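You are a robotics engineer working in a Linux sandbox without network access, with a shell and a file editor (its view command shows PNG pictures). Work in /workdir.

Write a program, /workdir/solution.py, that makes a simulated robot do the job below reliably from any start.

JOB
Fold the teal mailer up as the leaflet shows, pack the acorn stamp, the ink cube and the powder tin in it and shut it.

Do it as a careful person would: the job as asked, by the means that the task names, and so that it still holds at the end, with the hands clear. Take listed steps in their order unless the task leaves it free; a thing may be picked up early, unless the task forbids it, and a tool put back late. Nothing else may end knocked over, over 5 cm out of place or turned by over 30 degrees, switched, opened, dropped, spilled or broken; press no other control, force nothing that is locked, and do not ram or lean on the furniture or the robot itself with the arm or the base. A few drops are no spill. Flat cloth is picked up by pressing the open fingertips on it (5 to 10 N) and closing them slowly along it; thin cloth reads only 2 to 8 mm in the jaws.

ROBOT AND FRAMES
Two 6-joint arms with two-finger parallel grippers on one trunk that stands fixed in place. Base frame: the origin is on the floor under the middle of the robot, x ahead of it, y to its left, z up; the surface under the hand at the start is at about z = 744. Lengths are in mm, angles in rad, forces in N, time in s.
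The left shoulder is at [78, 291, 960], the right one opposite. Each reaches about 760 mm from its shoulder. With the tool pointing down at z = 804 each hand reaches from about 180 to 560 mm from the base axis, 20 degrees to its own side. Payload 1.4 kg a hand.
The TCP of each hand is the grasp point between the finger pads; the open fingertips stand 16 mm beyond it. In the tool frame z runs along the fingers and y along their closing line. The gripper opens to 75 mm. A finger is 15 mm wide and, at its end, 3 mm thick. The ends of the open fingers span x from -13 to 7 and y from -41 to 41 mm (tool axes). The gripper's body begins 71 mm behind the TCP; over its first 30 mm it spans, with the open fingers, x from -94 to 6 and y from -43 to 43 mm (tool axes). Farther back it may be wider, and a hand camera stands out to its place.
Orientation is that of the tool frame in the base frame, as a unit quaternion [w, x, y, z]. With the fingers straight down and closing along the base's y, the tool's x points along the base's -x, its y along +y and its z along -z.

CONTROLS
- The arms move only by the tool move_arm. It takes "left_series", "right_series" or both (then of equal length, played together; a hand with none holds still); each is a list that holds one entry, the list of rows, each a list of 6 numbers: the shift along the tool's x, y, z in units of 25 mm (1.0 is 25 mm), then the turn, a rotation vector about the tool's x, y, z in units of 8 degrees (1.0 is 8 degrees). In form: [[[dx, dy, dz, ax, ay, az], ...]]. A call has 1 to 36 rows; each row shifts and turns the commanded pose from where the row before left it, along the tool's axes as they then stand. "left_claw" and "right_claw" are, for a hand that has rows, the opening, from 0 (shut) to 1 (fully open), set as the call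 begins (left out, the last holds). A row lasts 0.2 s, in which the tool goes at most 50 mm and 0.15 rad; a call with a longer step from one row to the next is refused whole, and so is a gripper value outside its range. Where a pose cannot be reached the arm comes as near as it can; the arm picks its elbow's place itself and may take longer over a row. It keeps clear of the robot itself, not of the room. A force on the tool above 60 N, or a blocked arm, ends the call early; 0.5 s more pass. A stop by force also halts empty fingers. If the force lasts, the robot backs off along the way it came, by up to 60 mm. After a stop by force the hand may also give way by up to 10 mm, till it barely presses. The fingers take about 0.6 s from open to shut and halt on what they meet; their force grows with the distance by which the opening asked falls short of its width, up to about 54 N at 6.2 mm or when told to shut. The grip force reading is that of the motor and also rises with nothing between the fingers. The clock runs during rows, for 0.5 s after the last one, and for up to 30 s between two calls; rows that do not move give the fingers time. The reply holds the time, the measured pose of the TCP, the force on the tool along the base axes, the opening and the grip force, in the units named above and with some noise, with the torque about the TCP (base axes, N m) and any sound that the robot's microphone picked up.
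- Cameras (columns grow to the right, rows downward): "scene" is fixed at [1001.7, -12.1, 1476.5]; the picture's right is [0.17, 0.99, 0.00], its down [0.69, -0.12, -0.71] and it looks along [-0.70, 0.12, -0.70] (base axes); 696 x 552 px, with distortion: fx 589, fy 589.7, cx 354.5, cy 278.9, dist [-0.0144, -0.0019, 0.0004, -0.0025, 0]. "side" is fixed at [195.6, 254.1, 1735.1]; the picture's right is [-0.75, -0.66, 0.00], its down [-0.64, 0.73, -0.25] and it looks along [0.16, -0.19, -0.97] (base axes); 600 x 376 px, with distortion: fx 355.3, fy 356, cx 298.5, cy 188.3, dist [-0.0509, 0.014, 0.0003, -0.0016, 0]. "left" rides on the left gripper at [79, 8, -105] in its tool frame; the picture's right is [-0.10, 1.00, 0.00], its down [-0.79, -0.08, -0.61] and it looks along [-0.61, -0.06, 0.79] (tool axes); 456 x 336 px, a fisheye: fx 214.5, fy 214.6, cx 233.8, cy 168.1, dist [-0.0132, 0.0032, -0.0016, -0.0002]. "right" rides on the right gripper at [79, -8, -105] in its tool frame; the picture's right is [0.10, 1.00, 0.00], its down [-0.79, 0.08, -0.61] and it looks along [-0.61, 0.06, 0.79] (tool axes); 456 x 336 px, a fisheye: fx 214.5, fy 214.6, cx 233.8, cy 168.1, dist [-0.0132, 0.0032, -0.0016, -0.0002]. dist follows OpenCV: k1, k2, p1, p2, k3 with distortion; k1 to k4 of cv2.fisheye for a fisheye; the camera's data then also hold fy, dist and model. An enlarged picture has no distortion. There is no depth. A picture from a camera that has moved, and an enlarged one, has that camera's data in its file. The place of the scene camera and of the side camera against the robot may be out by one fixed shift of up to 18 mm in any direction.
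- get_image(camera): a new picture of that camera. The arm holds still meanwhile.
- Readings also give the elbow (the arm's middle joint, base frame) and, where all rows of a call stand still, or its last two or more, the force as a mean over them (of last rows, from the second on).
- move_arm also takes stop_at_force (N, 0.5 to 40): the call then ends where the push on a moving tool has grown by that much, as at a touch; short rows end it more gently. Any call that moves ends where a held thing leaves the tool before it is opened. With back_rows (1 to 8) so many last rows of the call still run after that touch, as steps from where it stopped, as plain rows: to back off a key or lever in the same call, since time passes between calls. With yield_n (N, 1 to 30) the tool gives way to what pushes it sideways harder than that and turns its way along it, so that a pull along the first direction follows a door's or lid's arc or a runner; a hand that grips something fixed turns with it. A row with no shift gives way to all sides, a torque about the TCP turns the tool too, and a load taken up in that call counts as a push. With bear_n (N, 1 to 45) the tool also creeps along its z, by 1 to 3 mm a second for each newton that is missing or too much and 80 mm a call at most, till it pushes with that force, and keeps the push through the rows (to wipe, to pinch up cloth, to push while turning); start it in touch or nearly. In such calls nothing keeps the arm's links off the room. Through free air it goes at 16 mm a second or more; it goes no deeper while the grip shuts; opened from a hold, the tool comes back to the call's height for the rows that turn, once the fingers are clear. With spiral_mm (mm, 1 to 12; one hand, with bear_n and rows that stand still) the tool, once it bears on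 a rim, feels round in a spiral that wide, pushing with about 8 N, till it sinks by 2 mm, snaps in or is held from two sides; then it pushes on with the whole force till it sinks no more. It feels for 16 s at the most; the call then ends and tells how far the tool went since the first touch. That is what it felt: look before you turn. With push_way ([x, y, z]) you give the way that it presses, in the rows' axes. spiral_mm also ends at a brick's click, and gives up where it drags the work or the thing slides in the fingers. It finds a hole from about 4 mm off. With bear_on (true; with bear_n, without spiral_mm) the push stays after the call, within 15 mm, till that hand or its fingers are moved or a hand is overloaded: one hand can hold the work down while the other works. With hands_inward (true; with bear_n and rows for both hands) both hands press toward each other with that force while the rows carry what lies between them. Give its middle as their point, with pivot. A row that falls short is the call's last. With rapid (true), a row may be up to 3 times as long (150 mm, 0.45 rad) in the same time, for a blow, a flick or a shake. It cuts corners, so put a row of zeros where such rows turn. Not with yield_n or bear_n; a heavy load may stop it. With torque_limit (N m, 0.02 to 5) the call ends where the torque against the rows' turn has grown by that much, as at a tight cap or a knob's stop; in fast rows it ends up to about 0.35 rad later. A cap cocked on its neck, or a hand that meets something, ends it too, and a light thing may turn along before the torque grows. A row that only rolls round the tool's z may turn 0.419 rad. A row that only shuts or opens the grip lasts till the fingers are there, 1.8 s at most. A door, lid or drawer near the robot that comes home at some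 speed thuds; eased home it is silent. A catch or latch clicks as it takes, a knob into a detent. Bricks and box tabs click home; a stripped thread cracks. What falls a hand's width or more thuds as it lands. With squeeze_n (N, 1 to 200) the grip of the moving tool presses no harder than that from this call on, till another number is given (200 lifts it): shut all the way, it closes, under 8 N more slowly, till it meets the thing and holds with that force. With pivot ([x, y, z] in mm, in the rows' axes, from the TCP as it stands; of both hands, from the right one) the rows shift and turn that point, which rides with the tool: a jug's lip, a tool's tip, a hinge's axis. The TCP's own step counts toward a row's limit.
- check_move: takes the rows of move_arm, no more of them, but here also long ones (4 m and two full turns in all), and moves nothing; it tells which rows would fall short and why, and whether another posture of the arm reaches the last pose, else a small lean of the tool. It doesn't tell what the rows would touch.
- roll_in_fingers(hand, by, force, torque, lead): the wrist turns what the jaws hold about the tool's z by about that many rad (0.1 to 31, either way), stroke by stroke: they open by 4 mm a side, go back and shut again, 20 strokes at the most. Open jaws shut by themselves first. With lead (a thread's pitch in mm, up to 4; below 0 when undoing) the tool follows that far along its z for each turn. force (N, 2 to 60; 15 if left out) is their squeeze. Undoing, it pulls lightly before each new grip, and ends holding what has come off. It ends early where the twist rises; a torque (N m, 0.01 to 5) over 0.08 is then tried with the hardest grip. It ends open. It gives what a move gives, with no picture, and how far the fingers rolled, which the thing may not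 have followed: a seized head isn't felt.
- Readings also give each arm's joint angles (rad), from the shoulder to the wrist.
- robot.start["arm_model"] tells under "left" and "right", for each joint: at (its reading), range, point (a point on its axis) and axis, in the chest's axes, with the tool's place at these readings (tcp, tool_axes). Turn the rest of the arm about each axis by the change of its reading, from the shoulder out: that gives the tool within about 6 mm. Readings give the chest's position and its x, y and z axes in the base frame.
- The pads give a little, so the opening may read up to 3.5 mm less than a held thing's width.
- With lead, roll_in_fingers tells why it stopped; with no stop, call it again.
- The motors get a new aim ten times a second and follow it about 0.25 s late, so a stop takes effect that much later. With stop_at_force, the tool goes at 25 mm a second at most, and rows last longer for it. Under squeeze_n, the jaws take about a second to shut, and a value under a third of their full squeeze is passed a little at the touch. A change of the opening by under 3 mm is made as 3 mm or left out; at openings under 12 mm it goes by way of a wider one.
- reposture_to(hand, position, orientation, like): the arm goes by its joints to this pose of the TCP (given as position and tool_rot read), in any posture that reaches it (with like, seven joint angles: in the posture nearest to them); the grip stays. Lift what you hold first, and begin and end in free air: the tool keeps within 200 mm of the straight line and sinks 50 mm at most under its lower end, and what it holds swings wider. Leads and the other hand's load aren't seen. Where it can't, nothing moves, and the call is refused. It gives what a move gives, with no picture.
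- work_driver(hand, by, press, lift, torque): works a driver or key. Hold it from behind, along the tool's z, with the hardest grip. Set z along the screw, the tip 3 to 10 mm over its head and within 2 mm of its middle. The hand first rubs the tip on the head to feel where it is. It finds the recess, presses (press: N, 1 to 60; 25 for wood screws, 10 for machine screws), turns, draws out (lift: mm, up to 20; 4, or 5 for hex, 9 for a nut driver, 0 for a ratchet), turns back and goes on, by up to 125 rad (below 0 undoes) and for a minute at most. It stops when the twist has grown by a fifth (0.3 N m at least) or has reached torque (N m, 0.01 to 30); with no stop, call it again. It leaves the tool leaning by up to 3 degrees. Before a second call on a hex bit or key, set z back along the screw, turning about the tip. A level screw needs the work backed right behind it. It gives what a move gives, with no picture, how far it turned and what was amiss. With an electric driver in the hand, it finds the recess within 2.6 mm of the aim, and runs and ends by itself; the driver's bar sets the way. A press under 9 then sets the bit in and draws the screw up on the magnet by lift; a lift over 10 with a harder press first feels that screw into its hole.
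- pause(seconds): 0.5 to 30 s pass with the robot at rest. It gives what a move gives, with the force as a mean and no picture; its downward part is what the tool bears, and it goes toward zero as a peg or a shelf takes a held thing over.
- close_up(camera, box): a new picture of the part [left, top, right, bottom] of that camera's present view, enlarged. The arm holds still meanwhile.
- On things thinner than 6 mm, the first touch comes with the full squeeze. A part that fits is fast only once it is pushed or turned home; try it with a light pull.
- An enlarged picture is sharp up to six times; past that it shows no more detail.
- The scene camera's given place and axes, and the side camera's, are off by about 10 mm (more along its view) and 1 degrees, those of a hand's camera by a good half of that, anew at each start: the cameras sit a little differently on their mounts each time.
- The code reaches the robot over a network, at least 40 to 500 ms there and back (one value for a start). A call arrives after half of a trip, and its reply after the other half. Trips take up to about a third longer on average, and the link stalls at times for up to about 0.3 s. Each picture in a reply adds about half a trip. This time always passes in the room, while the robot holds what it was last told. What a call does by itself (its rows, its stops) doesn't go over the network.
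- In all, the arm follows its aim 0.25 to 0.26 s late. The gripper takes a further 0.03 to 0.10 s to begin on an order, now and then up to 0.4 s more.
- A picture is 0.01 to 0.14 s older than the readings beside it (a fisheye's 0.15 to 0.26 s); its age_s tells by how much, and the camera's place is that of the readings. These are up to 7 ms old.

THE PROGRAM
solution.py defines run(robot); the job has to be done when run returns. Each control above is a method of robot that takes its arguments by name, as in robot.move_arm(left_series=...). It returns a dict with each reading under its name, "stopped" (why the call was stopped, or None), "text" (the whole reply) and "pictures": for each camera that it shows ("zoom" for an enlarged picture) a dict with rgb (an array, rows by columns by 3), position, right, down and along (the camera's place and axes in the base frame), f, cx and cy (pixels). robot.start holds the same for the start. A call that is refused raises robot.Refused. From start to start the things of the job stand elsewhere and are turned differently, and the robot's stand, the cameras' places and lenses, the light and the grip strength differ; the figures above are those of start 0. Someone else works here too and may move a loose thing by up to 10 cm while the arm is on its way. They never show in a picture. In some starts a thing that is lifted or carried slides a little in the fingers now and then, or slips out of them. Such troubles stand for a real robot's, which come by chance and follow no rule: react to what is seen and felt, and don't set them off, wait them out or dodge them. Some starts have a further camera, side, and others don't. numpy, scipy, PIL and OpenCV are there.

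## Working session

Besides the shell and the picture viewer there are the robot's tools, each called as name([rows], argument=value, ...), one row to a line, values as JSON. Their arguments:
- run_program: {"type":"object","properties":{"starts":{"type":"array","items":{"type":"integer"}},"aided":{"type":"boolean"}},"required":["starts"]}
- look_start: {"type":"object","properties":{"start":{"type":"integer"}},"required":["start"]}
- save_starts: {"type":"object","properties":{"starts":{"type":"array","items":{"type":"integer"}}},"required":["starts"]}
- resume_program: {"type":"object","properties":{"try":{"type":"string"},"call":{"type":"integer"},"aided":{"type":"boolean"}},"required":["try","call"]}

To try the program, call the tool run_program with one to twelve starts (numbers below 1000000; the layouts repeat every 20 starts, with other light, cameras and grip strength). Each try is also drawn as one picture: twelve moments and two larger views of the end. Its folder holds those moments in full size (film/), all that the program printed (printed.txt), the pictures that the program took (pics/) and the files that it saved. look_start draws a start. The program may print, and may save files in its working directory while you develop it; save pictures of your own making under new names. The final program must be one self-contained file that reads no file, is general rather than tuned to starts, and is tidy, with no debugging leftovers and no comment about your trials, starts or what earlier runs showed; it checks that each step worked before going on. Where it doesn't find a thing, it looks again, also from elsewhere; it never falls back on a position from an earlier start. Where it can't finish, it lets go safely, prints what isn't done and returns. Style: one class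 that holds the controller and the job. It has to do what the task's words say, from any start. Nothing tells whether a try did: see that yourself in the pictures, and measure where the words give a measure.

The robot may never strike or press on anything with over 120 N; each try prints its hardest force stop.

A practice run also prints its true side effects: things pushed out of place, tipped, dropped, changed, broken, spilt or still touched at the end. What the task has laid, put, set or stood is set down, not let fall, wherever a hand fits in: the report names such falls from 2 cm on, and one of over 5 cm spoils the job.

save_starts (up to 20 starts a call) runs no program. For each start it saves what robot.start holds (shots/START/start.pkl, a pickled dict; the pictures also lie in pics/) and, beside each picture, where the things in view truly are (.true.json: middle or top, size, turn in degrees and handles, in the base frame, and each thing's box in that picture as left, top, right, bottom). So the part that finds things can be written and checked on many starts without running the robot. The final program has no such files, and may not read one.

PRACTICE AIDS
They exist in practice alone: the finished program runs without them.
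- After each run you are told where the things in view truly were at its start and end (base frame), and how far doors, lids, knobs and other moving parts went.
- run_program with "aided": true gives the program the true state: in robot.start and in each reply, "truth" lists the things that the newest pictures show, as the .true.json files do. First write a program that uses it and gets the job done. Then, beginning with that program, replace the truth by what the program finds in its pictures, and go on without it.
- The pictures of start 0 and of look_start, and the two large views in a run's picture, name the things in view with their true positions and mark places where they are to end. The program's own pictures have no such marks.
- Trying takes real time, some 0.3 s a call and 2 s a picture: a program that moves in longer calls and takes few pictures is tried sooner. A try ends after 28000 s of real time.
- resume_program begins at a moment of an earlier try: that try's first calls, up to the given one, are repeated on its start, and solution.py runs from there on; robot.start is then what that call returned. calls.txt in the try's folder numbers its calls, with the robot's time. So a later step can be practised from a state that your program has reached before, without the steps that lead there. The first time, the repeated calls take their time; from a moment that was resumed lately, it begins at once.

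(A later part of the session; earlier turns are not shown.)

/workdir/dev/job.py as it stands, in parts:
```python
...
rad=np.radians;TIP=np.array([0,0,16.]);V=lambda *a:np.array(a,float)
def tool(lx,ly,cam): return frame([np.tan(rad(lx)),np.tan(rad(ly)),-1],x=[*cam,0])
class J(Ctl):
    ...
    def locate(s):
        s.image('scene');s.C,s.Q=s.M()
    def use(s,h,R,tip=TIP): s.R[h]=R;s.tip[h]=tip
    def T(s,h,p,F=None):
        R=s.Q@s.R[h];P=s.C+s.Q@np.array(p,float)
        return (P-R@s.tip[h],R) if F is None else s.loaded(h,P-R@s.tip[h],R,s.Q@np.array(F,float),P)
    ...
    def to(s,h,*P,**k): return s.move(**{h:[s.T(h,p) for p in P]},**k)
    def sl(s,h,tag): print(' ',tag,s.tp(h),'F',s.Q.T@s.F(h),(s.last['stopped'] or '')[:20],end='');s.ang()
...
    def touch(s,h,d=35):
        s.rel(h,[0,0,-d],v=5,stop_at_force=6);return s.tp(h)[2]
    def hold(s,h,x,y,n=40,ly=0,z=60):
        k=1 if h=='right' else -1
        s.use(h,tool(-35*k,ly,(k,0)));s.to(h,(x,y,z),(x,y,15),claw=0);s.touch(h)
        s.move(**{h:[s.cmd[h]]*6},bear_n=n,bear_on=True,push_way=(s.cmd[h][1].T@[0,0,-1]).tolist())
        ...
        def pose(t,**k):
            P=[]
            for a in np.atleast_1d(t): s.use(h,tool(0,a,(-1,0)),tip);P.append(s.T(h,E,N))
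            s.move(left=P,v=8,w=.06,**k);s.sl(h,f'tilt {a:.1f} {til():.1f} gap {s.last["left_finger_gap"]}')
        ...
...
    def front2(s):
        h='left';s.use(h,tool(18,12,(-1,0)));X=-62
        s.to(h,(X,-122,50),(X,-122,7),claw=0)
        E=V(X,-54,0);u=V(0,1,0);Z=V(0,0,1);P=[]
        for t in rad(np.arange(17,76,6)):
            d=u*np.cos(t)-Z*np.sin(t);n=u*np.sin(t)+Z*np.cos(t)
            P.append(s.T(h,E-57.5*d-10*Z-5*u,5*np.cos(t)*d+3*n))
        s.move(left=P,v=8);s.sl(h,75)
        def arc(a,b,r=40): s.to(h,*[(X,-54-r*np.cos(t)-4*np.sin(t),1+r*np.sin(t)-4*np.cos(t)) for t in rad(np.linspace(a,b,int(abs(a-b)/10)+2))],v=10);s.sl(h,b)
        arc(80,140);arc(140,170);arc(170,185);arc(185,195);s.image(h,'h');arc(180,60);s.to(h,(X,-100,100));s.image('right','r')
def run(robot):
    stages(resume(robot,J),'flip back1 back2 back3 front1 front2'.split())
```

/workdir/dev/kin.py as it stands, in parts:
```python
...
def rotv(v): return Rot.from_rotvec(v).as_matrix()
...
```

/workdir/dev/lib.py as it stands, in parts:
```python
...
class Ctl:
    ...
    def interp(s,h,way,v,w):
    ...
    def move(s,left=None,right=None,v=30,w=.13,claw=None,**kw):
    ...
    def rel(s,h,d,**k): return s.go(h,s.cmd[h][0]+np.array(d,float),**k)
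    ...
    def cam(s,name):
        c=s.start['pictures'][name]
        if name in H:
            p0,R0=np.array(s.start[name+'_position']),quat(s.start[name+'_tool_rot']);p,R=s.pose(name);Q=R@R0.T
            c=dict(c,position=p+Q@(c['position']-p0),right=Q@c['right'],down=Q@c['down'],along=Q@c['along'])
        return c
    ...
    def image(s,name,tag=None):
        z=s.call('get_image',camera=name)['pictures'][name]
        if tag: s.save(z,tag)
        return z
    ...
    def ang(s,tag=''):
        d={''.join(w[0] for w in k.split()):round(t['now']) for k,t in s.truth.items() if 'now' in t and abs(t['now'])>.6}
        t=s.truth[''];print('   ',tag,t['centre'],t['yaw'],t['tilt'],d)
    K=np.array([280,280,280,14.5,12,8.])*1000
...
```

View /workdir/v/a.png

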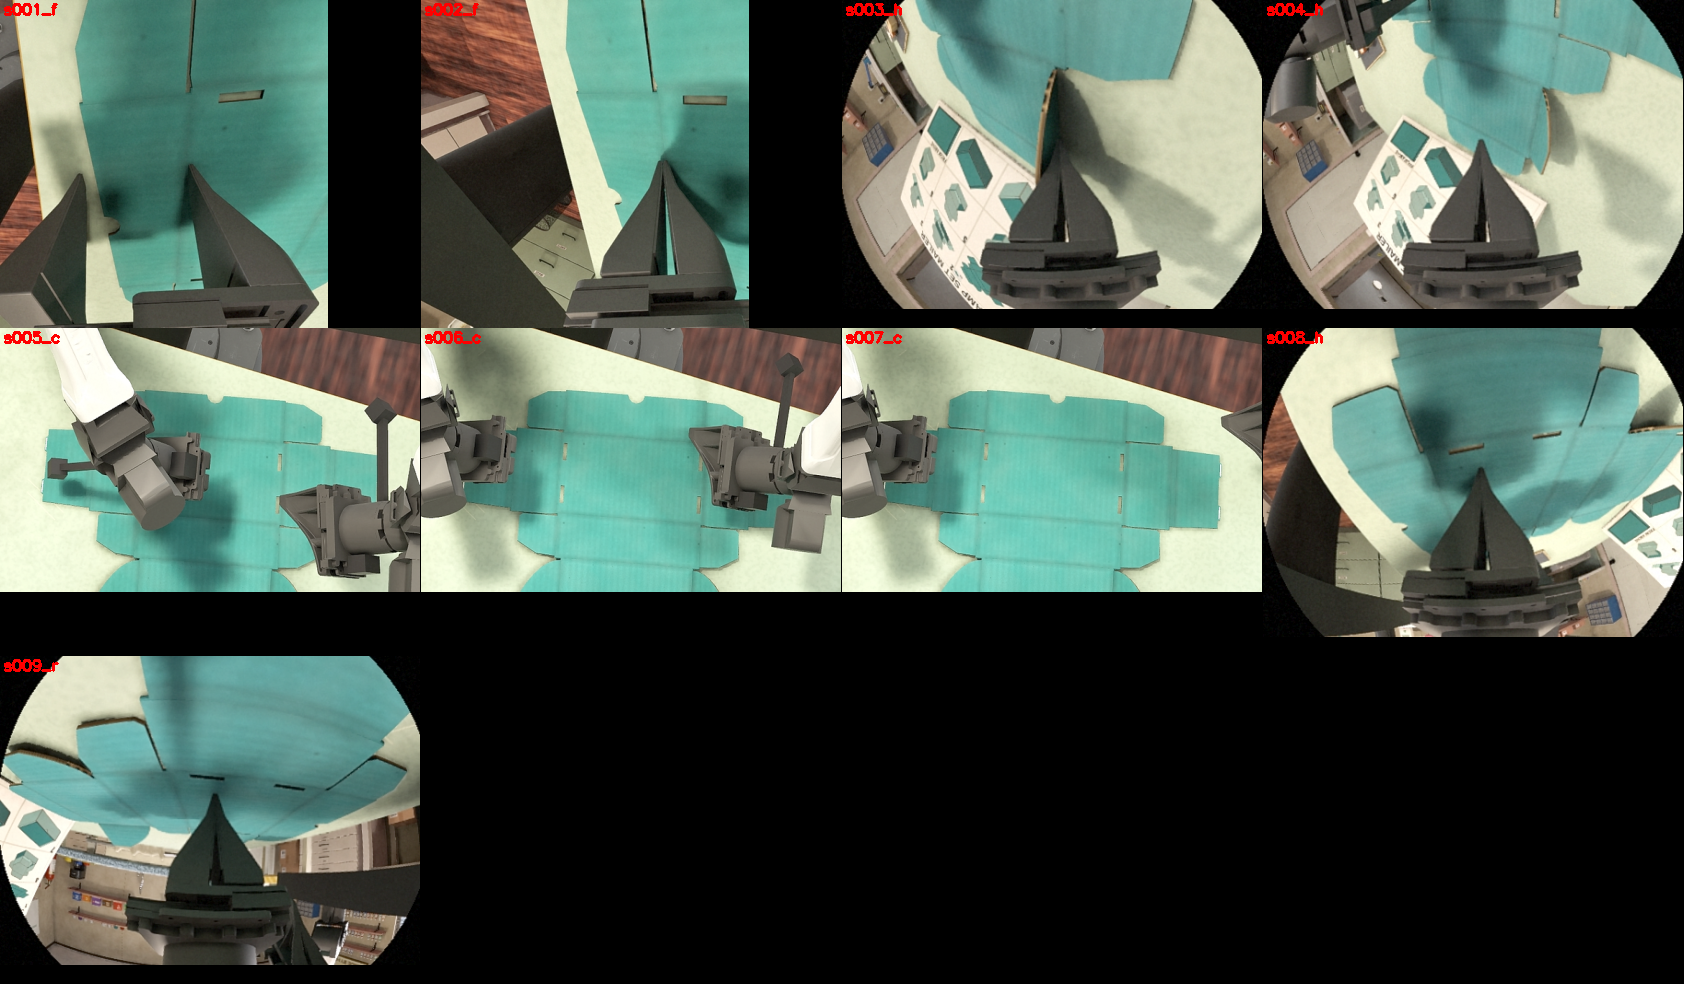

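```bash
cd /workdir/dev
python - <<'E'
s=open('job.py').read()
s=s[:s.index("    def hold(")]+'''    def hold(s,h,x,y,n=40,ly=0,z=60,lx=35,cam=(1,0)):
        k=1 if h=='right' else -1
        s.use(h,tool(-lx*k,ly,(k*cam[0],cam[1])));s.to(h,(x,y,z),(x,y,15),claw=0);s.touch(h)
        s.move(**{h:[s.cmd[h]]*6},bear_n=n,bear_on=True,push_way=(s.cmd[h][1].T@[0,0,-1]).tolist())
    def unhold(s,h,d=40):
        s.cmd[h]=s.pose(h);s.rel(h,[0,0,d]);s.cmd[h]=s.pose(h)
    def lift(s,h,E,u,cam,r,ang,push,torque,side=(0,0)):
        E=V(*E,0);u=V(*u,0);Z=V(0,0,1);R=tool(14*u[0]+side[0],14*u[1]+side[1],cam)
        s.use(h,R,TIP+V(0,-26*np.sign(R[:,1]@u),0))
        s.to(h,E-11*u+50*Z,E-11*u+16*Z,claw=.7);E[2]=z=s.touch(h)
        s.move(**{h:[s.T(h,E-10*u+5*Z),s.T(h,E-7*u),s.T(h,E),s.T(h,E,push*u)]},v=6);s.sl(h,'push')
        P=[]
        for t in rad(np.arange(4,ang+1,5)):
            d=u*np.cos(t)-Z*np.sin(t);n=u*np.sin(t)+Z*np.cos(t)
            P.append(s.T(h,E+r*u-r*d,push*max(.3,np.cos(t))*d+torque/r*n))
        s.move(**{h:P},v=8);s.sl(h,'up');s.to(h,E+r*u-r*d,v=10);return z
    def park(s,*hs):
        s.move(**{h:[(V(300,400 if h=='left' else -300,950),tool(0,0,(-1,0)))] for h in hs})
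    def front0(s):
        s.park(*H);s.hold('right',-40,42,40,10,lx=45,cam=(0,-1))
        s.lift('left',(-55,-111.5),(0,1),(-1,0),57.5,50,13,187);s.to('left',(-55,-130,40),(-120,-110,90));s.sl('left','off')
    def back1(s):
        h='left';s.unhold('right');s.hold('right',50,0,40);s.locate()
        s.lift('left',(-134,175),(1,0),(0,-1),50,90,8,96,(0,10))
        s.to(h,(-85,175,18),v=8);s.sl(h,'down')
        s.use(h,tool(0,10,(0,-1)));s.to(h,(-72,175,18),(-84.5,175,18),claw=0,v=5);s.sl(h,'pinch');s.image(h,'h')
        def arc(a,b):
            P=[]
            for t in np.linspace(a,b,8):
                s.use(h,tool(0,10+t,(0,-1)));P.append(s.T(h,V(-84.5,54,0)+rotv([rad(t),0,0])@V(0,121,18)))
            s.move(left=P,v=10);s.sl(h,b)
        arc(0,55);arc(55,24);s.move(left=[s.cmd[h]]*3,claw=1);s.rel(h,s.cmd[h][1][:,2]*-55);s.sl(h,'off')
    def arc(s,a,b,x=-68):
        P=[]
        for t in np.linspace(a,b,int(abs(a-b)/8)+2):
            s.use('left',tool(50,np.interp(t,[0,90,180],[25,5,-10]),(0,-1)));t=rad(t)
            P.append(s.T('left',(x,54+120*np.cos(t),3+120*np.sin(t))))
        s.move(left=P,v=20);s.sl('left',b)
    def back2(s):
        h='left';s.use(h,tool(50,25,(0,-1)))
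        s.to(h,(-150,130,120));s.to(h,(-150,172,20),claw=0)
        s.arc(8,8,-100);s.arc(9,45);s.arc(45,95);s.image(h,'h');s.arc(95,42)
    def back3(s):
        h='left';s.unhold('right');s.hold('right',185,0,30)
        s.arc(42,130);s.arc(130,165);s.arc(165,178);s.pic()
        s.arc(178,75);s.to(h,(-190,80,130),(-190,-60,130));s.pic()
    def front1(s):
        s.unhold('right');s.locate();s.hold('right',55,22,40,4)
'''+s[s.index("    def front2"):]
s=s.replace("'flip back1","'front0 back1")
open('job.py','w').write(s)
s=open('lib.py').read()
s=s.replace("print('   ',tag,t['centre'],t['yaw'],t['tilt'],d)","print('',*map(round,t['centre']+[t['yaw'],t['tilt']]),*[f'{k}={v}' for k,v in d.items()])")
open('lib.py','w').write(s)
E
python dry.py 374,121,-84
```

```text
## 374,121,-84
front0:39 lift:28  arm 12 (6, 9)
front0:39 lift:28 touch:18  arm 5 (6, 9)
front0:39 lift:29  arm -7 (6, 9)
front0:39 lift:34  arm -3 (6, 9)
```

```bash
cd /workdir && cat dev/lib.py && cat dev/job.py
```

```text
Front wall friction lift WORKS with 11-15N push in line with holder (40N), using compliance feed-forward c.loaded(); 7N fails. Self-collision check acts on COMMANDED pose (~10-15mm margin), reported only in text ("out of reach ... would meet the other arm"), 'stopped' stays None.
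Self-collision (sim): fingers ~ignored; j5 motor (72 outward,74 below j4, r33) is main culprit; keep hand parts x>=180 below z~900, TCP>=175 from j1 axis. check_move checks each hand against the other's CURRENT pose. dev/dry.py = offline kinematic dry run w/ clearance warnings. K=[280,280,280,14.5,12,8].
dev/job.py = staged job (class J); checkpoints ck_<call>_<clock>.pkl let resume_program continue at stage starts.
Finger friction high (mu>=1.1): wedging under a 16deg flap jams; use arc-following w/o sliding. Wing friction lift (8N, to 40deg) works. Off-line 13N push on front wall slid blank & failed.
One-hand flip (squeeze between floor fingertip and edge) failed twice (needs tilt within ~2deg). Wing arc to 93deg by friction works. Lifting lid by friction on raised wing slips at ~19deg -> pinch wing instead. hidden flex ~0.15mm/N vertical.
import numpy as np, cv2, pickle, os
from kin import *
np.set_printoptions(precision=1,suppress=True,linewidth=200)
def unit(v): v=np.array(v,float); return v/np.linalg.norm(v)
def frame(z,x=None,y=None):
    z=unit(z)
    if x is not None: x=unit(np.array(x,float)-z*np.dot(x,z)); y=np.cross(z,x)
    else: y=unit(np.array(y,float)-z*np.dot(y,z)); x=np.cross(y,z)
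    return np.column_stack([x,y,z])
def project(c,P):
    P=np.atleast_2d(P)-c['position']
    x,y,z=P@c['right'],P@c['down'],P@c['along']
    m=c.get('model');d=c.get('dist')
    if m=='fisheye':
        r=np.hypot(x,y)+1e-9;t=np.arctan2(r,z);t2=t*t
        k=t*(1+t2*(d[0]+t2*(d[1]+t2*(d[2]+t2*d[3]))))/r
        a,b=x*k,y*k
    else:
        a,b=x/z,y/z
        if m=='radial':
            r2=a*a+b*b;k=1+r2*(d[0]+r2*(d[1]+r2*d[4]))
            a,b=a*k+2*d[2]*a*b+d[3]*(r2+2*a*a),b*k+d[2]*(r2+2*b*b)+2*d[3]*a*b
    return np.column_stack([c['f']*a+c['cx'],c.get('fy',c['f'])*b+c['cy']])
H=('left','right')
class Blocked(Exception): pass
class Ctl:
    def __init__(s,robot,start=None):
        s.r=robot;st=start or robot.start;s.start=st;s.last=dict(robot.start)
        s.arm={h:Arm(st['arm_model'][h],np.array(st['chest position'])) for h in H}
        s.cmd={h:s.pose(h) for h in H};s.n=0;s.truth={};s.note(robot.start);s.ns=0;s.log=[]
    def __getstate__(s):
        d=dict(s.__dict__);d.pop('r');return d
    def note(s,r):
        for k,v in r.items():
            if k!='pictures': s.last[k]=v
        for t in r.get('truth') or []: s.truth[t['name'].replace('teal mailer','').strip()]=t
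    def call(s,name,**k):
        r=getattr(s.r,name)(**k);s.n+=1;s.note(r);return r
    def pose(s,h): return np.array(s.last[h+'_position']),quat(s.last[h+'_tool_rot'])
    def q(s,h): return np.array(s.last[h+'_joint angles'])[[0,1,3,4,5,6]]
    def F(s,h): return np.array(s.last[h+'_force'])
    def interp(s,h,way,v,w):
        p,R=s.cmd[h];out=[];base=s.arm[h].pt[0]
        def split(p,R):
            a=np.cross([0,0,-1],R[:,2]);n=np.linalg.norm(a);a=a/max(n,1e-9)*np.arctan2(n,-R[2,2])
            x=rotv(-a)@R[:,0];nat=np.arctan2(*(p-base)[1::-1])+np.pi
            return a,nat+(np.arctan2(x[1],x[0])-nat+np.pi)%(2*np.pi)-np.pi
        for p1,R1 in way:
            p1=np.array(p1,float);R1=R if R1 is None else R1
            (a,r),(a1,r1)=split(p,R),split(p1,R1)
            n=max(1,int(np.ceil(max(np.linalg.norm(p1-p)/v,1.1*np.hypot(np.linalg.norm(a1-a),r1-r)/w)-1e-6)))
            for t in np.arange(1,n+1)/n:
                out.append((p+(p1-p)*t,rotv(a+(a1-a)*t)@rotv([0,0,r+(r1-r)*t])@np.diag([1.,-1,-1])))
            p,R=p1,R1
        return out
    def move(s,left=None,right=None,v=30,w=.13,claw=None,**kw):
        paths={h:s.interp(h,x,v,w) for h,x in(('left',left),('right',right)) if x is not None}
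        n=max(map(len,paths.values()))
        for h,P in paths.items():
            P+=[P[-1]]*(n-len(P))
            q=s.q(h);bad=0
            for p,R in P:
                q,e=s.arm[h].ik(p,R,q);bad=max(bad,e)
            if bad>1: print('!! unreachable',h,round(bad,1),np.round(q,2).tolist())
        for i in range(0,n,36):
            a=dict(kw)
            for h,P in paths.items():
                p,R=s.cmd[h];rows=[]
                for p1,R1 in P[i:i+36]:
                    rows.append(np.r_[R.T@(p1-p)/25,np.degrees(logr(R.T@R1))/8].tolist());p,R=p1,R1
                a[h+'_series']=[rows];s.cmd[h]=(p,R)
                if claw is not None: a[h+'_claw']=claw[h] if isinstance(claw,dict) else claw
            r=s.call('move_arm',**a)
            s.log.append((dict(s.cmd),{k:v for k,v in r.items() if k not in('pictures','truth')},list(paths),kw))
            for l in r['text'].split('\n'):
                if 'out of reach' in l: print('!!',s.n,l[:10],l[55:230]);raise Blocked()
            if r['stopped']:
                for h in paths: s.cmd[h]=s.pose(h)
                break
        return r
    def go(s,h,p,R=None,**k): return s.move(**{h:[(p,R)]},**k)
    def rel(s,h,d,**k): return s.go(h,s.cmd[h][0]+np.array(d,float),**k)
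    def show(s,h,tag=''):
        p,R=s.pose(h)
        print(f'[{s.n}] {tag} t={s.last["clock"]}',h,p,'err',p-s.cmd[h][0],np.degrees(logr(R@s.cmd[h][1].T)),'F',s.F(h),'gap',s.last[h+'_finger_gap'],s.last['stopped'] or '')
    def cam(s,name):
        c=s.start['pictures'][name]
        if name in H:
            p0,R0=np.array(s.start[name+'_position']),quat(s.start[name+'_tool_rot']);p,R=s.pose(name);Q=R@R0.T
            c=dict(c,position=p+Q@(c['position']-p0),right=Q@c['right'],down=Q@c['down'],along=Q@c['along'])
        return c
    def zoom(s,name,P,rad,tag=None):
        c=s.cam(name);u,v=project(c,P)[0];r=rad*c['f']/np.linalg.norm(P-c['position'])
        hh,ww=c['rgb'].shape[:2];a=r*ww/hh
        b=[int(max(0,u-a)),int(max(0,v-r)),int(min(ww,u+a)),int(min(hh,v+r))]
        z=s.call('close_up',camera=name,box=b)['pictures']['zoom']
        if tag: s.save(z,tag)
        return z
    def image(s,name,tag=None):
        z=s.call('get_image',camera=name)['pictures'][name]
        if tag: s.save(z,tag)
        return z
    def save(s,z,tag):
        s.ns+=1;cv2.imwrite(f's{s.ns:03d}_{tag}.png',z['rgb'][:,:,::-1])
        pickle.dump((z,dict(s.last)),open(f's{s.ns:03d}_{tag}.pkl','wb'))
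    def M(s):
        t=s.truth[''];a=np.radians(t['yaw'])
        return np.array(t['centre'],float),rotv([0,0,a])
    def ang(s,tag=''):
        d={''.join(w[0] for w in k.split()):round(t['now']) for k,t in s.truth.items() if 'now' in t and abs(t['now'])>.6}
        t=s.truth[''];print('',*map(round,t['centre']+[t['yaw'],t['tilt']]),*[f'{k}={v}' for k,v in d.items()])
    K=np.array([280,280,280,14.5,12,8.])*1000
    def loaded(s,h,p,R,F,at=None):
        """command that leaves the tool at p,R while it pushes with F at point at"""
        q,e=s.arm[h].ik(p,R,s.q(h));p0,R0,J=s.arm[h].jac(q)
        F=np.array(F,float);T=np.cross((at if at is not None else p)-p,F)
        p1,R1=s.arm[h].fk(q+J.T@np.r_[F,T]/s.K)
        return p+p1-p0,R1@R0.T@R

def resume(robot,cls):
    import glob
    if not robot.start.get('clock'): return cls(robot)
    for f in sorted(glob.glob('/workdir/runs/*/ck_*_%s.pkl'%robot.start['clock']))[::-1]:
        d=pickle.load(open(f,'rb'))
        if np.abs(np.subtract(d['last']['left_position'],robot.start['left_position'])).max()<1:
            c=cls.__new__(cls);c.__dict__.update(d);c.r=robot;c.log=[];c.note(robot.start);return c
    raise SystemExit('no checkpoint')
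def stages(c,names):
    for n in names:
        if n in c.done: continue
        print('==',n,'from call',c.n);a=n.split(':')
        try: getattr(c,a[0])(*map(int,a[1:]))
        except Blocked: c.pic(r=260);break
        c.done.append(n)
        c.call('pause',seconds=.5);c.ang()
        d=c.__getstate__();d['log']=[];pickle.dump(d,open(f'ck_{c.n}_{c.last["clock"]}.pkl','wb'))
    print('== end at call',c.n);pickle.dump((c.log,c.arm),open('log.pkl','wb'))
from lib import *
rad=np.radians;TIP=np.array([0,0,16.]);V=lambda *a:np.array(a,float)
def tool(lx,ly,cam): return frame([np.tan(rad(lx)),np.tan(rad(ly)),-1],x=[*cam,0])
class J(Ctl):
    def __init__(s,robot):
        super().__init__(robot);s.done=[];s.locate();s.R={};s.tip={}
    def locate(s):
        s.image('scene');s.C,s.Q=s.M()
    def use(s,h,R,tip=TIP): s.R[h]=R;s.tip[h]=tip
    def T(s,h,p,F=None):
        R=s.Q@s.R[h];P=s.C+s.Q@np.array(p,float)
        return (P-R@s.tip[h],R) if F is None else s.loaded(h,P-R@s.tip[h],R,s.Q@np.array(F,float),P)
    def tp(s,h): p,R=s.pose(h);return s.Q.T@(p+R@s.tip[h]-s.C)
    def to(s,h,*P,**k): return s.move(**{h:[s.T(h,p) for p in P]},**k)
    def sl(s,h,tag): print(' ',tag,s.tp(h),'F',s.Q.T@s.F(h),(s.last['stopped'] or '')[:20],end='');s.ang()
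    def pic(s,p=(0,0,40),r=170): s.zoom('side',s.C+s.Q@V(*p),r,'c')
    def touch(s,h,d=35):
        s.rel(h,[0,0,-d],v=5,stop_at_force=6);return s.tp(h)[2]
    def hold(s,h,x,y,n=40,ly=0,z=60,lx=35,cam=(1,0)):
        k=1 if h=='right' else -1
        s.use(h,tool(-lx*k,ly,(k*cam[0],cam[1])));s.to(h,(x,y,z),(x,y,15),claw=0);s.touch(h)
        s.move(**{h:[s.cmd[h]]*6},bear_n=n,bear_on=True,push_way=(s.cmd[h][1].T@[0,0,-1]).tolist())
    def unhold(s,h,d=40):
        s.cmd[h]=s.pose(h);s.rel(h,[0,0,d]);s.cmd[h]=s.pose(h)
    def lift(s,h,E,u,cam,r,ang,push,torque,side=(0,0)):
        E=V(*E,0);u=V(*u,0);Z=V(0,0,1);R=tool(14*u[0]+side[0],14*u[1]+side[1],cam)
        s.use(h,R,TIP+V(0,-26*np.sign(R[:,1]@u),0))
        s.to(h,E-11*u+50*Z,E-11*u+16*Z,claw=.7);E[2]=z=s.touch(h)
        s.move(**{h:[s.T(h,E-10*u+5*Z),s.T(h,E-7*u),s.T(h,E),s.T(h,E,push*u)]},v=6);s.sl(h,'push')
        P=[]
        for t in rad(np.arange(4,ang+1,5)):
            d=u*np.cos(t)-Z*np.sin(t);n=u*np.sin(t)+Z*np.cos(t)
            P.append(s.T(h,E+r*u-r*d,push*max(.3,np.cos(t))*d+torque/r*n))
        s.move(**{h:P},v=8);s.sl(h,'up');s.to(h,E+r*u-r*d,v=10);return z
    def park(s,*hs):
        s.move(**{h:[(V(300,400 if h=='left' else -300,950),tool(0,0,(-1,0)))] for h in hs})
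    def front0(s):
        s.park(*H);s.hold('right',-40,42,40,10,lx=45,cam=(0,-1))
        s.lift('left',(-55,-111.5),(0,1),(-1,0),57.5,50,13,187);s.to('left',(-55,-130,40),(-120,-110,90));s.sl('left','off')
    def back1(s):
        h='left';s.unhold('right');s.hold('right',50,0,40);s.locate()
        s.lift('left',(-134,175),(1,0),(0,-1),50,90,8,96,(0,10))
        s.to(h,(-85,175,18),v=8);s.sl(h,'down')
        s.use(h,tool(0,10,(0,-1)));s.to(h,(-72,175,18),(-84.5,175,18),claw=0,v=5);s.sl(h,'pinch');s.image(h,'h')
        def arc(a,b):
            P=[]
            for t in np.linspace(a,b,8):
                s.use(h,tool(0,10+t,(0,-1)));P.append(s.T(h,V(-84.5,54,0)+rotv([rad(t),0,0])@V(0,121,18)))
            s.move(left=P,v=10);s.sl(h,b)
        arc(0,55);arc(55,24);s.move(left=[s.cmd[h]]*3,claw=1);s.rel(h,s.cmd[h][1][:,2]*-55);s.sl(h,'off')
    def arc(s,a,b,x=-68):
        P=[]
        for t in np.linspace(a,b,int(abs(a-b)/8)+2):
            s.use('left',tool(50,np.interp(t,[0,90,180],[25,5,-10]),(0,-1)));t=rad(t)
            P.append(s.T('left',(x,54+120*np.cos(t),3+120*np.sin(t))))
        s.move(left=P,v=20);s.sl('left',b)
    def back2(s):
        h='left';s.use(h,tool(50,25,(0,-1)))
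        s.to(h,(-150,130,120));s.to(h,(-150,172,20),claw=0)
        s.arc(8,8,-100);s.arc(9,45);s.arc(45,95);s.image(h,'h');s.arc(95,42)
    def back3(s):
        h='left';s.unhold('right');s.hold('right',185,0,30)
        s.arc(42,130);s.arc(130,165);s.arc(165,178);s.pic()
        s.arc(178,75);s.to(h,(-190,80,130),(-190,-60,130));s.pic()
    def front1(s):
        s.unhold('right');s.locate();s.hold('right',55,22,40,4)
    def front2(s):
        h='left';s.use(h,tool(18,12,(-1,0)));X=-62
        s.to(h,(X,-122,50),(X,-122,7),claw=0)
        E=V(X,-54,0);u=V(0,1,0);Z=V(0,0,1);P=[]
        for t in rad(np.arange(17,76,6)):
            d=u*np.cos(t)-Z*np.sin(t);n=u*np.sin(t)+Z*np.cos(t)
            P.append(s.T(h,E-57.5*d-10*Z-5*u,5*np.cos(t)*d+3*n))
        s.move(left=P,v=8);s.sl(h,75)
        def arc(a,b,r=40): s.to(h,*[(X,-54-r*np.cos(t)-4*np.sin(t),1+r*np.sin(t)-4*np.cos(t)) for t in rad(np.linspace(a,b,int(abs(a-b)/10)+2))],v=10);s.sl(h,b)
        arc(80,140);arc(140,170);arc(170,185);arc(185,195);s.image(h,'h');arc(180,60);s.to(h,(X,-100,100));s.image('right','r')
def run(robot):
    stages(resume(robot,J),'front0 back1 back2 back3 front1 front2'.split())
```

```bash
cd /workdir && cat dev/kin.py dev/dry.py dev/col.py dev/l dev/mont.py && ls runs v
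```

```text
import numpy as np
from scipy.spatial.transform import Rotation as Rot

def rotv(v): return Rot.from_rotvec(v).as_matrix()
def logr(R): return Rot.from_matrix(R).as_rotvec()
def quat(q): return Rot.from_quat([q[1],q[2],q[3],q[0]]).as_matrix()
def axrot(a,t):
    K=np.array([[0,-a[2],a[1]],[a[2],0,-a[0]],[-a[1],a[0],0]])
    return np.eye(3)+np.sin(t)*K+(1-np.cos(t))*K@K
class Arm:
    def __init__(s,m,chest):
        i=[0,1,3,4,5,6]
        s.at=np.array(m['at'])[i];s.rng=np.array(m['range'])[i]
        s.pt=np.array(m['point'])[i]+chest;s.ax=np.array(m['axis'])[i];s.ax/=np.linalg.norm(s.ax,axis=1)[:,None]
        s.tcp=np.array(m['tcp'])+chest
        s.R0=Rot.from_matrix(np.array(m['tool_axes']).T).as_matrix()
    def fk(s,q,full=False):
        R=np.eye(3);t=np.zeros(3);P=[];A=[]
        for k in range(6):
            P.append(R@s.pt[k]+t);A.append(R@s.ax[k])
            Q=axrot(s.ax[k],q[k]-s.at[k])
            t=t+R@(s.pt[k]-Q@s.pt[k]);R=R@Q
        p=R@s.tcp+t
        if full: return p,R@s.R0,np.array(P),np.array(A)
        return p,R@s.R0
    def jac(s,q):
        p,R,P,A=s.fk(q,True)
        return p,R,np.vstack([np.cross(A,p-P).T,A.T])
    def ik(s,p,R,q,n=40):
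        q=np.array(q,float)
        for _ in range(n):
            p0,R0,J=s.jac(q)
            e=np.r_[p-p0,200*logr(R@R0.T)];J[3:]*=200
            if np.linalg.norm(e)<.05: break
            d=np.linalg.solve(J.T@J+100*np.eye(6),J.T@e)
            d*=min(1,.5/np.abs(d).max())
            q=np.clip(q+d,s.rng[:,0],s.rng[:,1])
        p0,R0=s.fk(q)
        return q,np.linalg.norm(np.r_[p-p0,200*logr(R@R0.T)])
"""offline kinematic dry run: dry.py x y yaw [stages]"""
import sys,io,contextlib,traceback
from lib import *
import col
def frames(A,q):
    p,R,P,X=A.fk(q,True)
    X=X*np.sign([1,X[1]@np.cross([0,0,1],P[1]-P[0]),1,1,X[4]@(P[4]-P[3]),1])[:,None]
    fr=lambda o,a,b:(o,np.column_stack([unit(a),b,np.cross(unit(a),b)]))
    return [fr(P[1],P[2]-P[1],X[1]),fr(P[2],P[3]-P[2],X[1]),fr(P[3],X[4],X[1]),(p,R)]
class Fake:
    Refused=ValueError
    def __init__(s,x,y,yaw,z=737):
        s.start=pickle.load(open('/workdir/shots/14/start.pkl','rb'));s.z=z;s.warn=[]
        s.start['truth']=[dict(name='teal mailer',centre=[x,y,z],yaw=yaw,tilt=0)]
        s.A={h:Arm(s.start['arm_model'][h],np.array(s.start['chest position'])) for h in H}
        s.P={h:(np.array(s.start[h+'_position']),quat(s.start[h+'_tool_rot'])) for h in H}
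        s.q={h:s.A[h].at for h in H};s.g={h:75 for h in H}
    def rep(s,stop=None):
        r=dict(s.start,stopped=stop,text='')
        for h in H:
            r[h+'_position']=s.P[h][0];r[h+'_tool_rot']=np.roll(Rot.from_matrix(s.P[h][1]).as_quat(),1);r[h+'_joint angles']=np.insert(s.q[h],2,0);r[h+'_finger_gap']=s.g[h]
        return r
    def move_arm(s,**k):
        hs=[h for h in H if h+'_series' in k];stop=None;w=dict(ik=0,arm=99,plate=99,table=99,j=9)
        for h in hs: s.g[h]=75*k.get(h+'_claw',s.g[h]/75)
        for i in range(len(k[hs[0]+'_series'][0])):
            for h in hs:
                r=np.array(k[h+'_series'][0][i]);p,R=s.P[h];s.P[h]=p+R@r[:3]*25,R@rotv(np.radians(r[3:]*8))
                assert np.linalg.norm(r[:3])<=2 and np.radians(np.linalg.norm(r[3:])*8)<=.15
                s.q[h],e=s.A[h].ik(*s.P[h],s.q[h])
                if e>w['ik']: w['ik']=e;w['q']=h[0]+str(np.round(s.q[h],2).tolist())
                if 'stop_at_force' in k and min((s.P[h][0]+s.P[h][1]@[0,y*s.g[h]/2,16])[2] for y in(-1,1))<s.z+3: stop='touch'
            S={h:col.spheres(frames(s.A[h],s.q[h]),6,s.g[h]) for h in H}
            d=col.pairs(*S.values())[:10,:10]
            if d.min()<w['arm']: w['arm']=d.min();w['pair']=tuple(map(int,np.unravel_index(d.argmin(),d.shape)))
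            for h in hs:
                P,r=S[h];w['plate']=min(w['plate'],(np.hypot(np.maximum(P[3:,:,0]-160,0),np.maximum(np.abs(P[3:,:,2]-835)-35,0))-r[3:]).min(),(np.linalg.norm(P[4:,:,:2]-s.A[h].pt[0,:2],axis=-1)-r[4:]).min()-65)
                w['table']=min(w['table'],(P[3:10,:,2]-r[3:10]).min()-s.z)
            if stop: break
        m=[f'ik {w["ik"]:.0f} {w["q"]}']*bool(w['ik']>1) if 'q' in w else []
        m+=[f'arm {w["arm"]:.0f} {w.get("pair")}']*bool(w['arm']<15)+[f'{n} {w[n]:.0f}' for n in('plate','table') if w[n]<10]
        if m: s.warn.append(' '.join(f'{f.name}:{f.lineno}' for f in traceback.extract_stack() if 'job' in f.filename and f.name not in('to','run'))+'  '+', '.join(m))
        return s.rep(stop)
    def __getattr__(s,n): return lambda **k:dict(s.rep(),pictures=dict(s.start['pictures'],zoom=s.start['pictures']['scene']))
if __name__=='__main__':
    import job
    os.makedirs('/tmp/dry',exist_ok=True);os.chdir('/tmp/dry')
    for a in sys.argv[1:]:
        f=Fake(*map(float,a.split(',')))
        with contextlib.redirect_stdout(io.StringIO()): job.run(f)
        print('##',a);print('\n'.join(f.warn))
import numpy as np
# link, end a, end b, radius a, radius b
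CAP=[(0,(0,0,0),(264,0,0),40,40),(1,(0,0,0),(60,0,45),42,42),(1,(60,0,45),(256,0,0),42,44),(2,(0,0,0),(45,0,-70),34,32),(2,(0,0,-72),(72,0,-74),30,33),
 (3,(-44,0,-165),(-44,0,-95),32,32),(3,(-80,-30,-72),(-80,30,-72),15,15),(3,(-8,-30,-72),(-8,30,-72),15,15),(3,(-44,-30,-74),(-44,30,-74),15,15),
 (3,(-20,0,-125),(88,0,-120),8,18),(3,(0,39,14),(-12,45,-55),4,18),(3,(0,-39,14),(-12,-45,-55),4,18),(3,(0,39,14),(-75,45,-60),4,15),(3,(0,-39,14),(-75,-45,-60),4,15)]
def spheres(F,n=9,gap=75):
    t=np.linspace(0,1,n)[:,None];P=[];r=[]
    for i,(l,a,b,ra,rb) in enumerate(CAP):
        o,R=F[l];x=np.array(a)*(1-t)+np.array(b)*t
        if i>=10: x[:,1]-=np.sign(x[:,1])*(75-gap)/2
        P.append(o+x@R.T);r.append(ra+(rb-ra)*t[:,0])
    return np.array(P),np.array(r)
def pairs(a,b):
    d=np.linalg.norm(a[0][:,None,:,None]-b[0][None,:,None,:],axis=-1)-a[1][:,None,:,None]-b[1][None,:,None,:]
    return d.min((2,3))
if __name__=='__main__':
    import pickle,collections
    D,B,OK=pickle.load(open('/workdir/v/col.pkl','rb'));g=collections.defaultdict(list)
    for F in D:
        d=pairs(spheres(F['left']),spheres(F['right']));g[tuple(sorted(map(int,np.unravel_index(d.argmin(),d.shape))))].append(round(d.min()))
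    for k in sorted(g): print(k,sorted(g[k]))
    print('ok',sorted(round(pairs(spheres(F['left']),spheres(F['right'])).min()) for F in OK))
    from scipy.optimize import least_squares
    S=[spheres(list(F.values())[0]) for F in B]
    def res(v): return [(np.hypot(np.maximum(P[3:,:,0]-v[0],0),np.maximum(np.abs(P[3:,:,2]-v[1])-25,0))-r[3:]).min()-20 for P,r in S]
    v=least_squares(res,[130,860],loss='soft_l1',f_scale=3);print(v.x,np.sort(np.round(v.fun)))
#!/bin/bash
cd /workdir; d=$(ls -d runs/* | sort -t/ -k2 -n | tail -1); head -${1:-30} $d/printed.txt | cut -c1-170; python dev/mont.py - 's*' ${2:-4} ${3:-420} 2>&1 | tail -1
import sys,glob,cv2,numpy as np,os
# usage: mont.py [run|-] [pattern] [cols] [width] [gamma]
a=sys.argv[1:]+[None]*5
run=sorted(glob.glob('/workdir/runs/*'),key=lambda x:int(os.path.basename(x).split('_')[0]))[-1] if a[0] in(None,'-') else glob.glob(f'/workdir/runs/{a[0]}_*')[0]
fs=sorted(f for p in (a[1] or 's*').split(',') for f in glob.glob(f'{run}/{p}.png'));cols=int(a[2] or 3);W=int(a[3] or 520);g=float(a[4] or .75)
ims=[]
for f in fs:
    im=cv2.imread(f);k=min(W/im.shape[1],W*.78/im.shape[0]);im=cv2.resize(im,None,fx=k,fy=k,interpolation=cv2.INTER_AREA if k<1 else cv2.INTER_CUBIC)
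    im=(255*(im/255)**g).astype('u1');o=np.zeros((int(W*.78)+1,W+1,3),'u1');o[:im.shape[0],:im.shape[1]]=im
    cv2.putText(o,os.path.basename(f)[:-4],(3,14),0,.5,(0,0,255),2);ims.append(o)
cols=min(cols,len(ims))
while len(ims)%cols: ims.append(0*ims[0])
cv2.imwrite('/workdir/v/a.png',np.vstack([np.hstack(ims[i:i+cols]) for i in range(0,len(ims),cols)]));print(run,len(fs))
runs:
002_start5
003_start5
004_start0
005_start0
006_start14
007_start14
008_start14
009_start14
010_start14
011_start14
012_start14
013_start14
014_start14
015_start14
016_start14
017_start14
018_start14
019_start14
020_start14
021_start14
022_start14
023_start14

v:
a.png
blank.png
col.pkl
col0.pkl
leaf.png
m1.png
m2.png
rect.png
rect_raw.png
```

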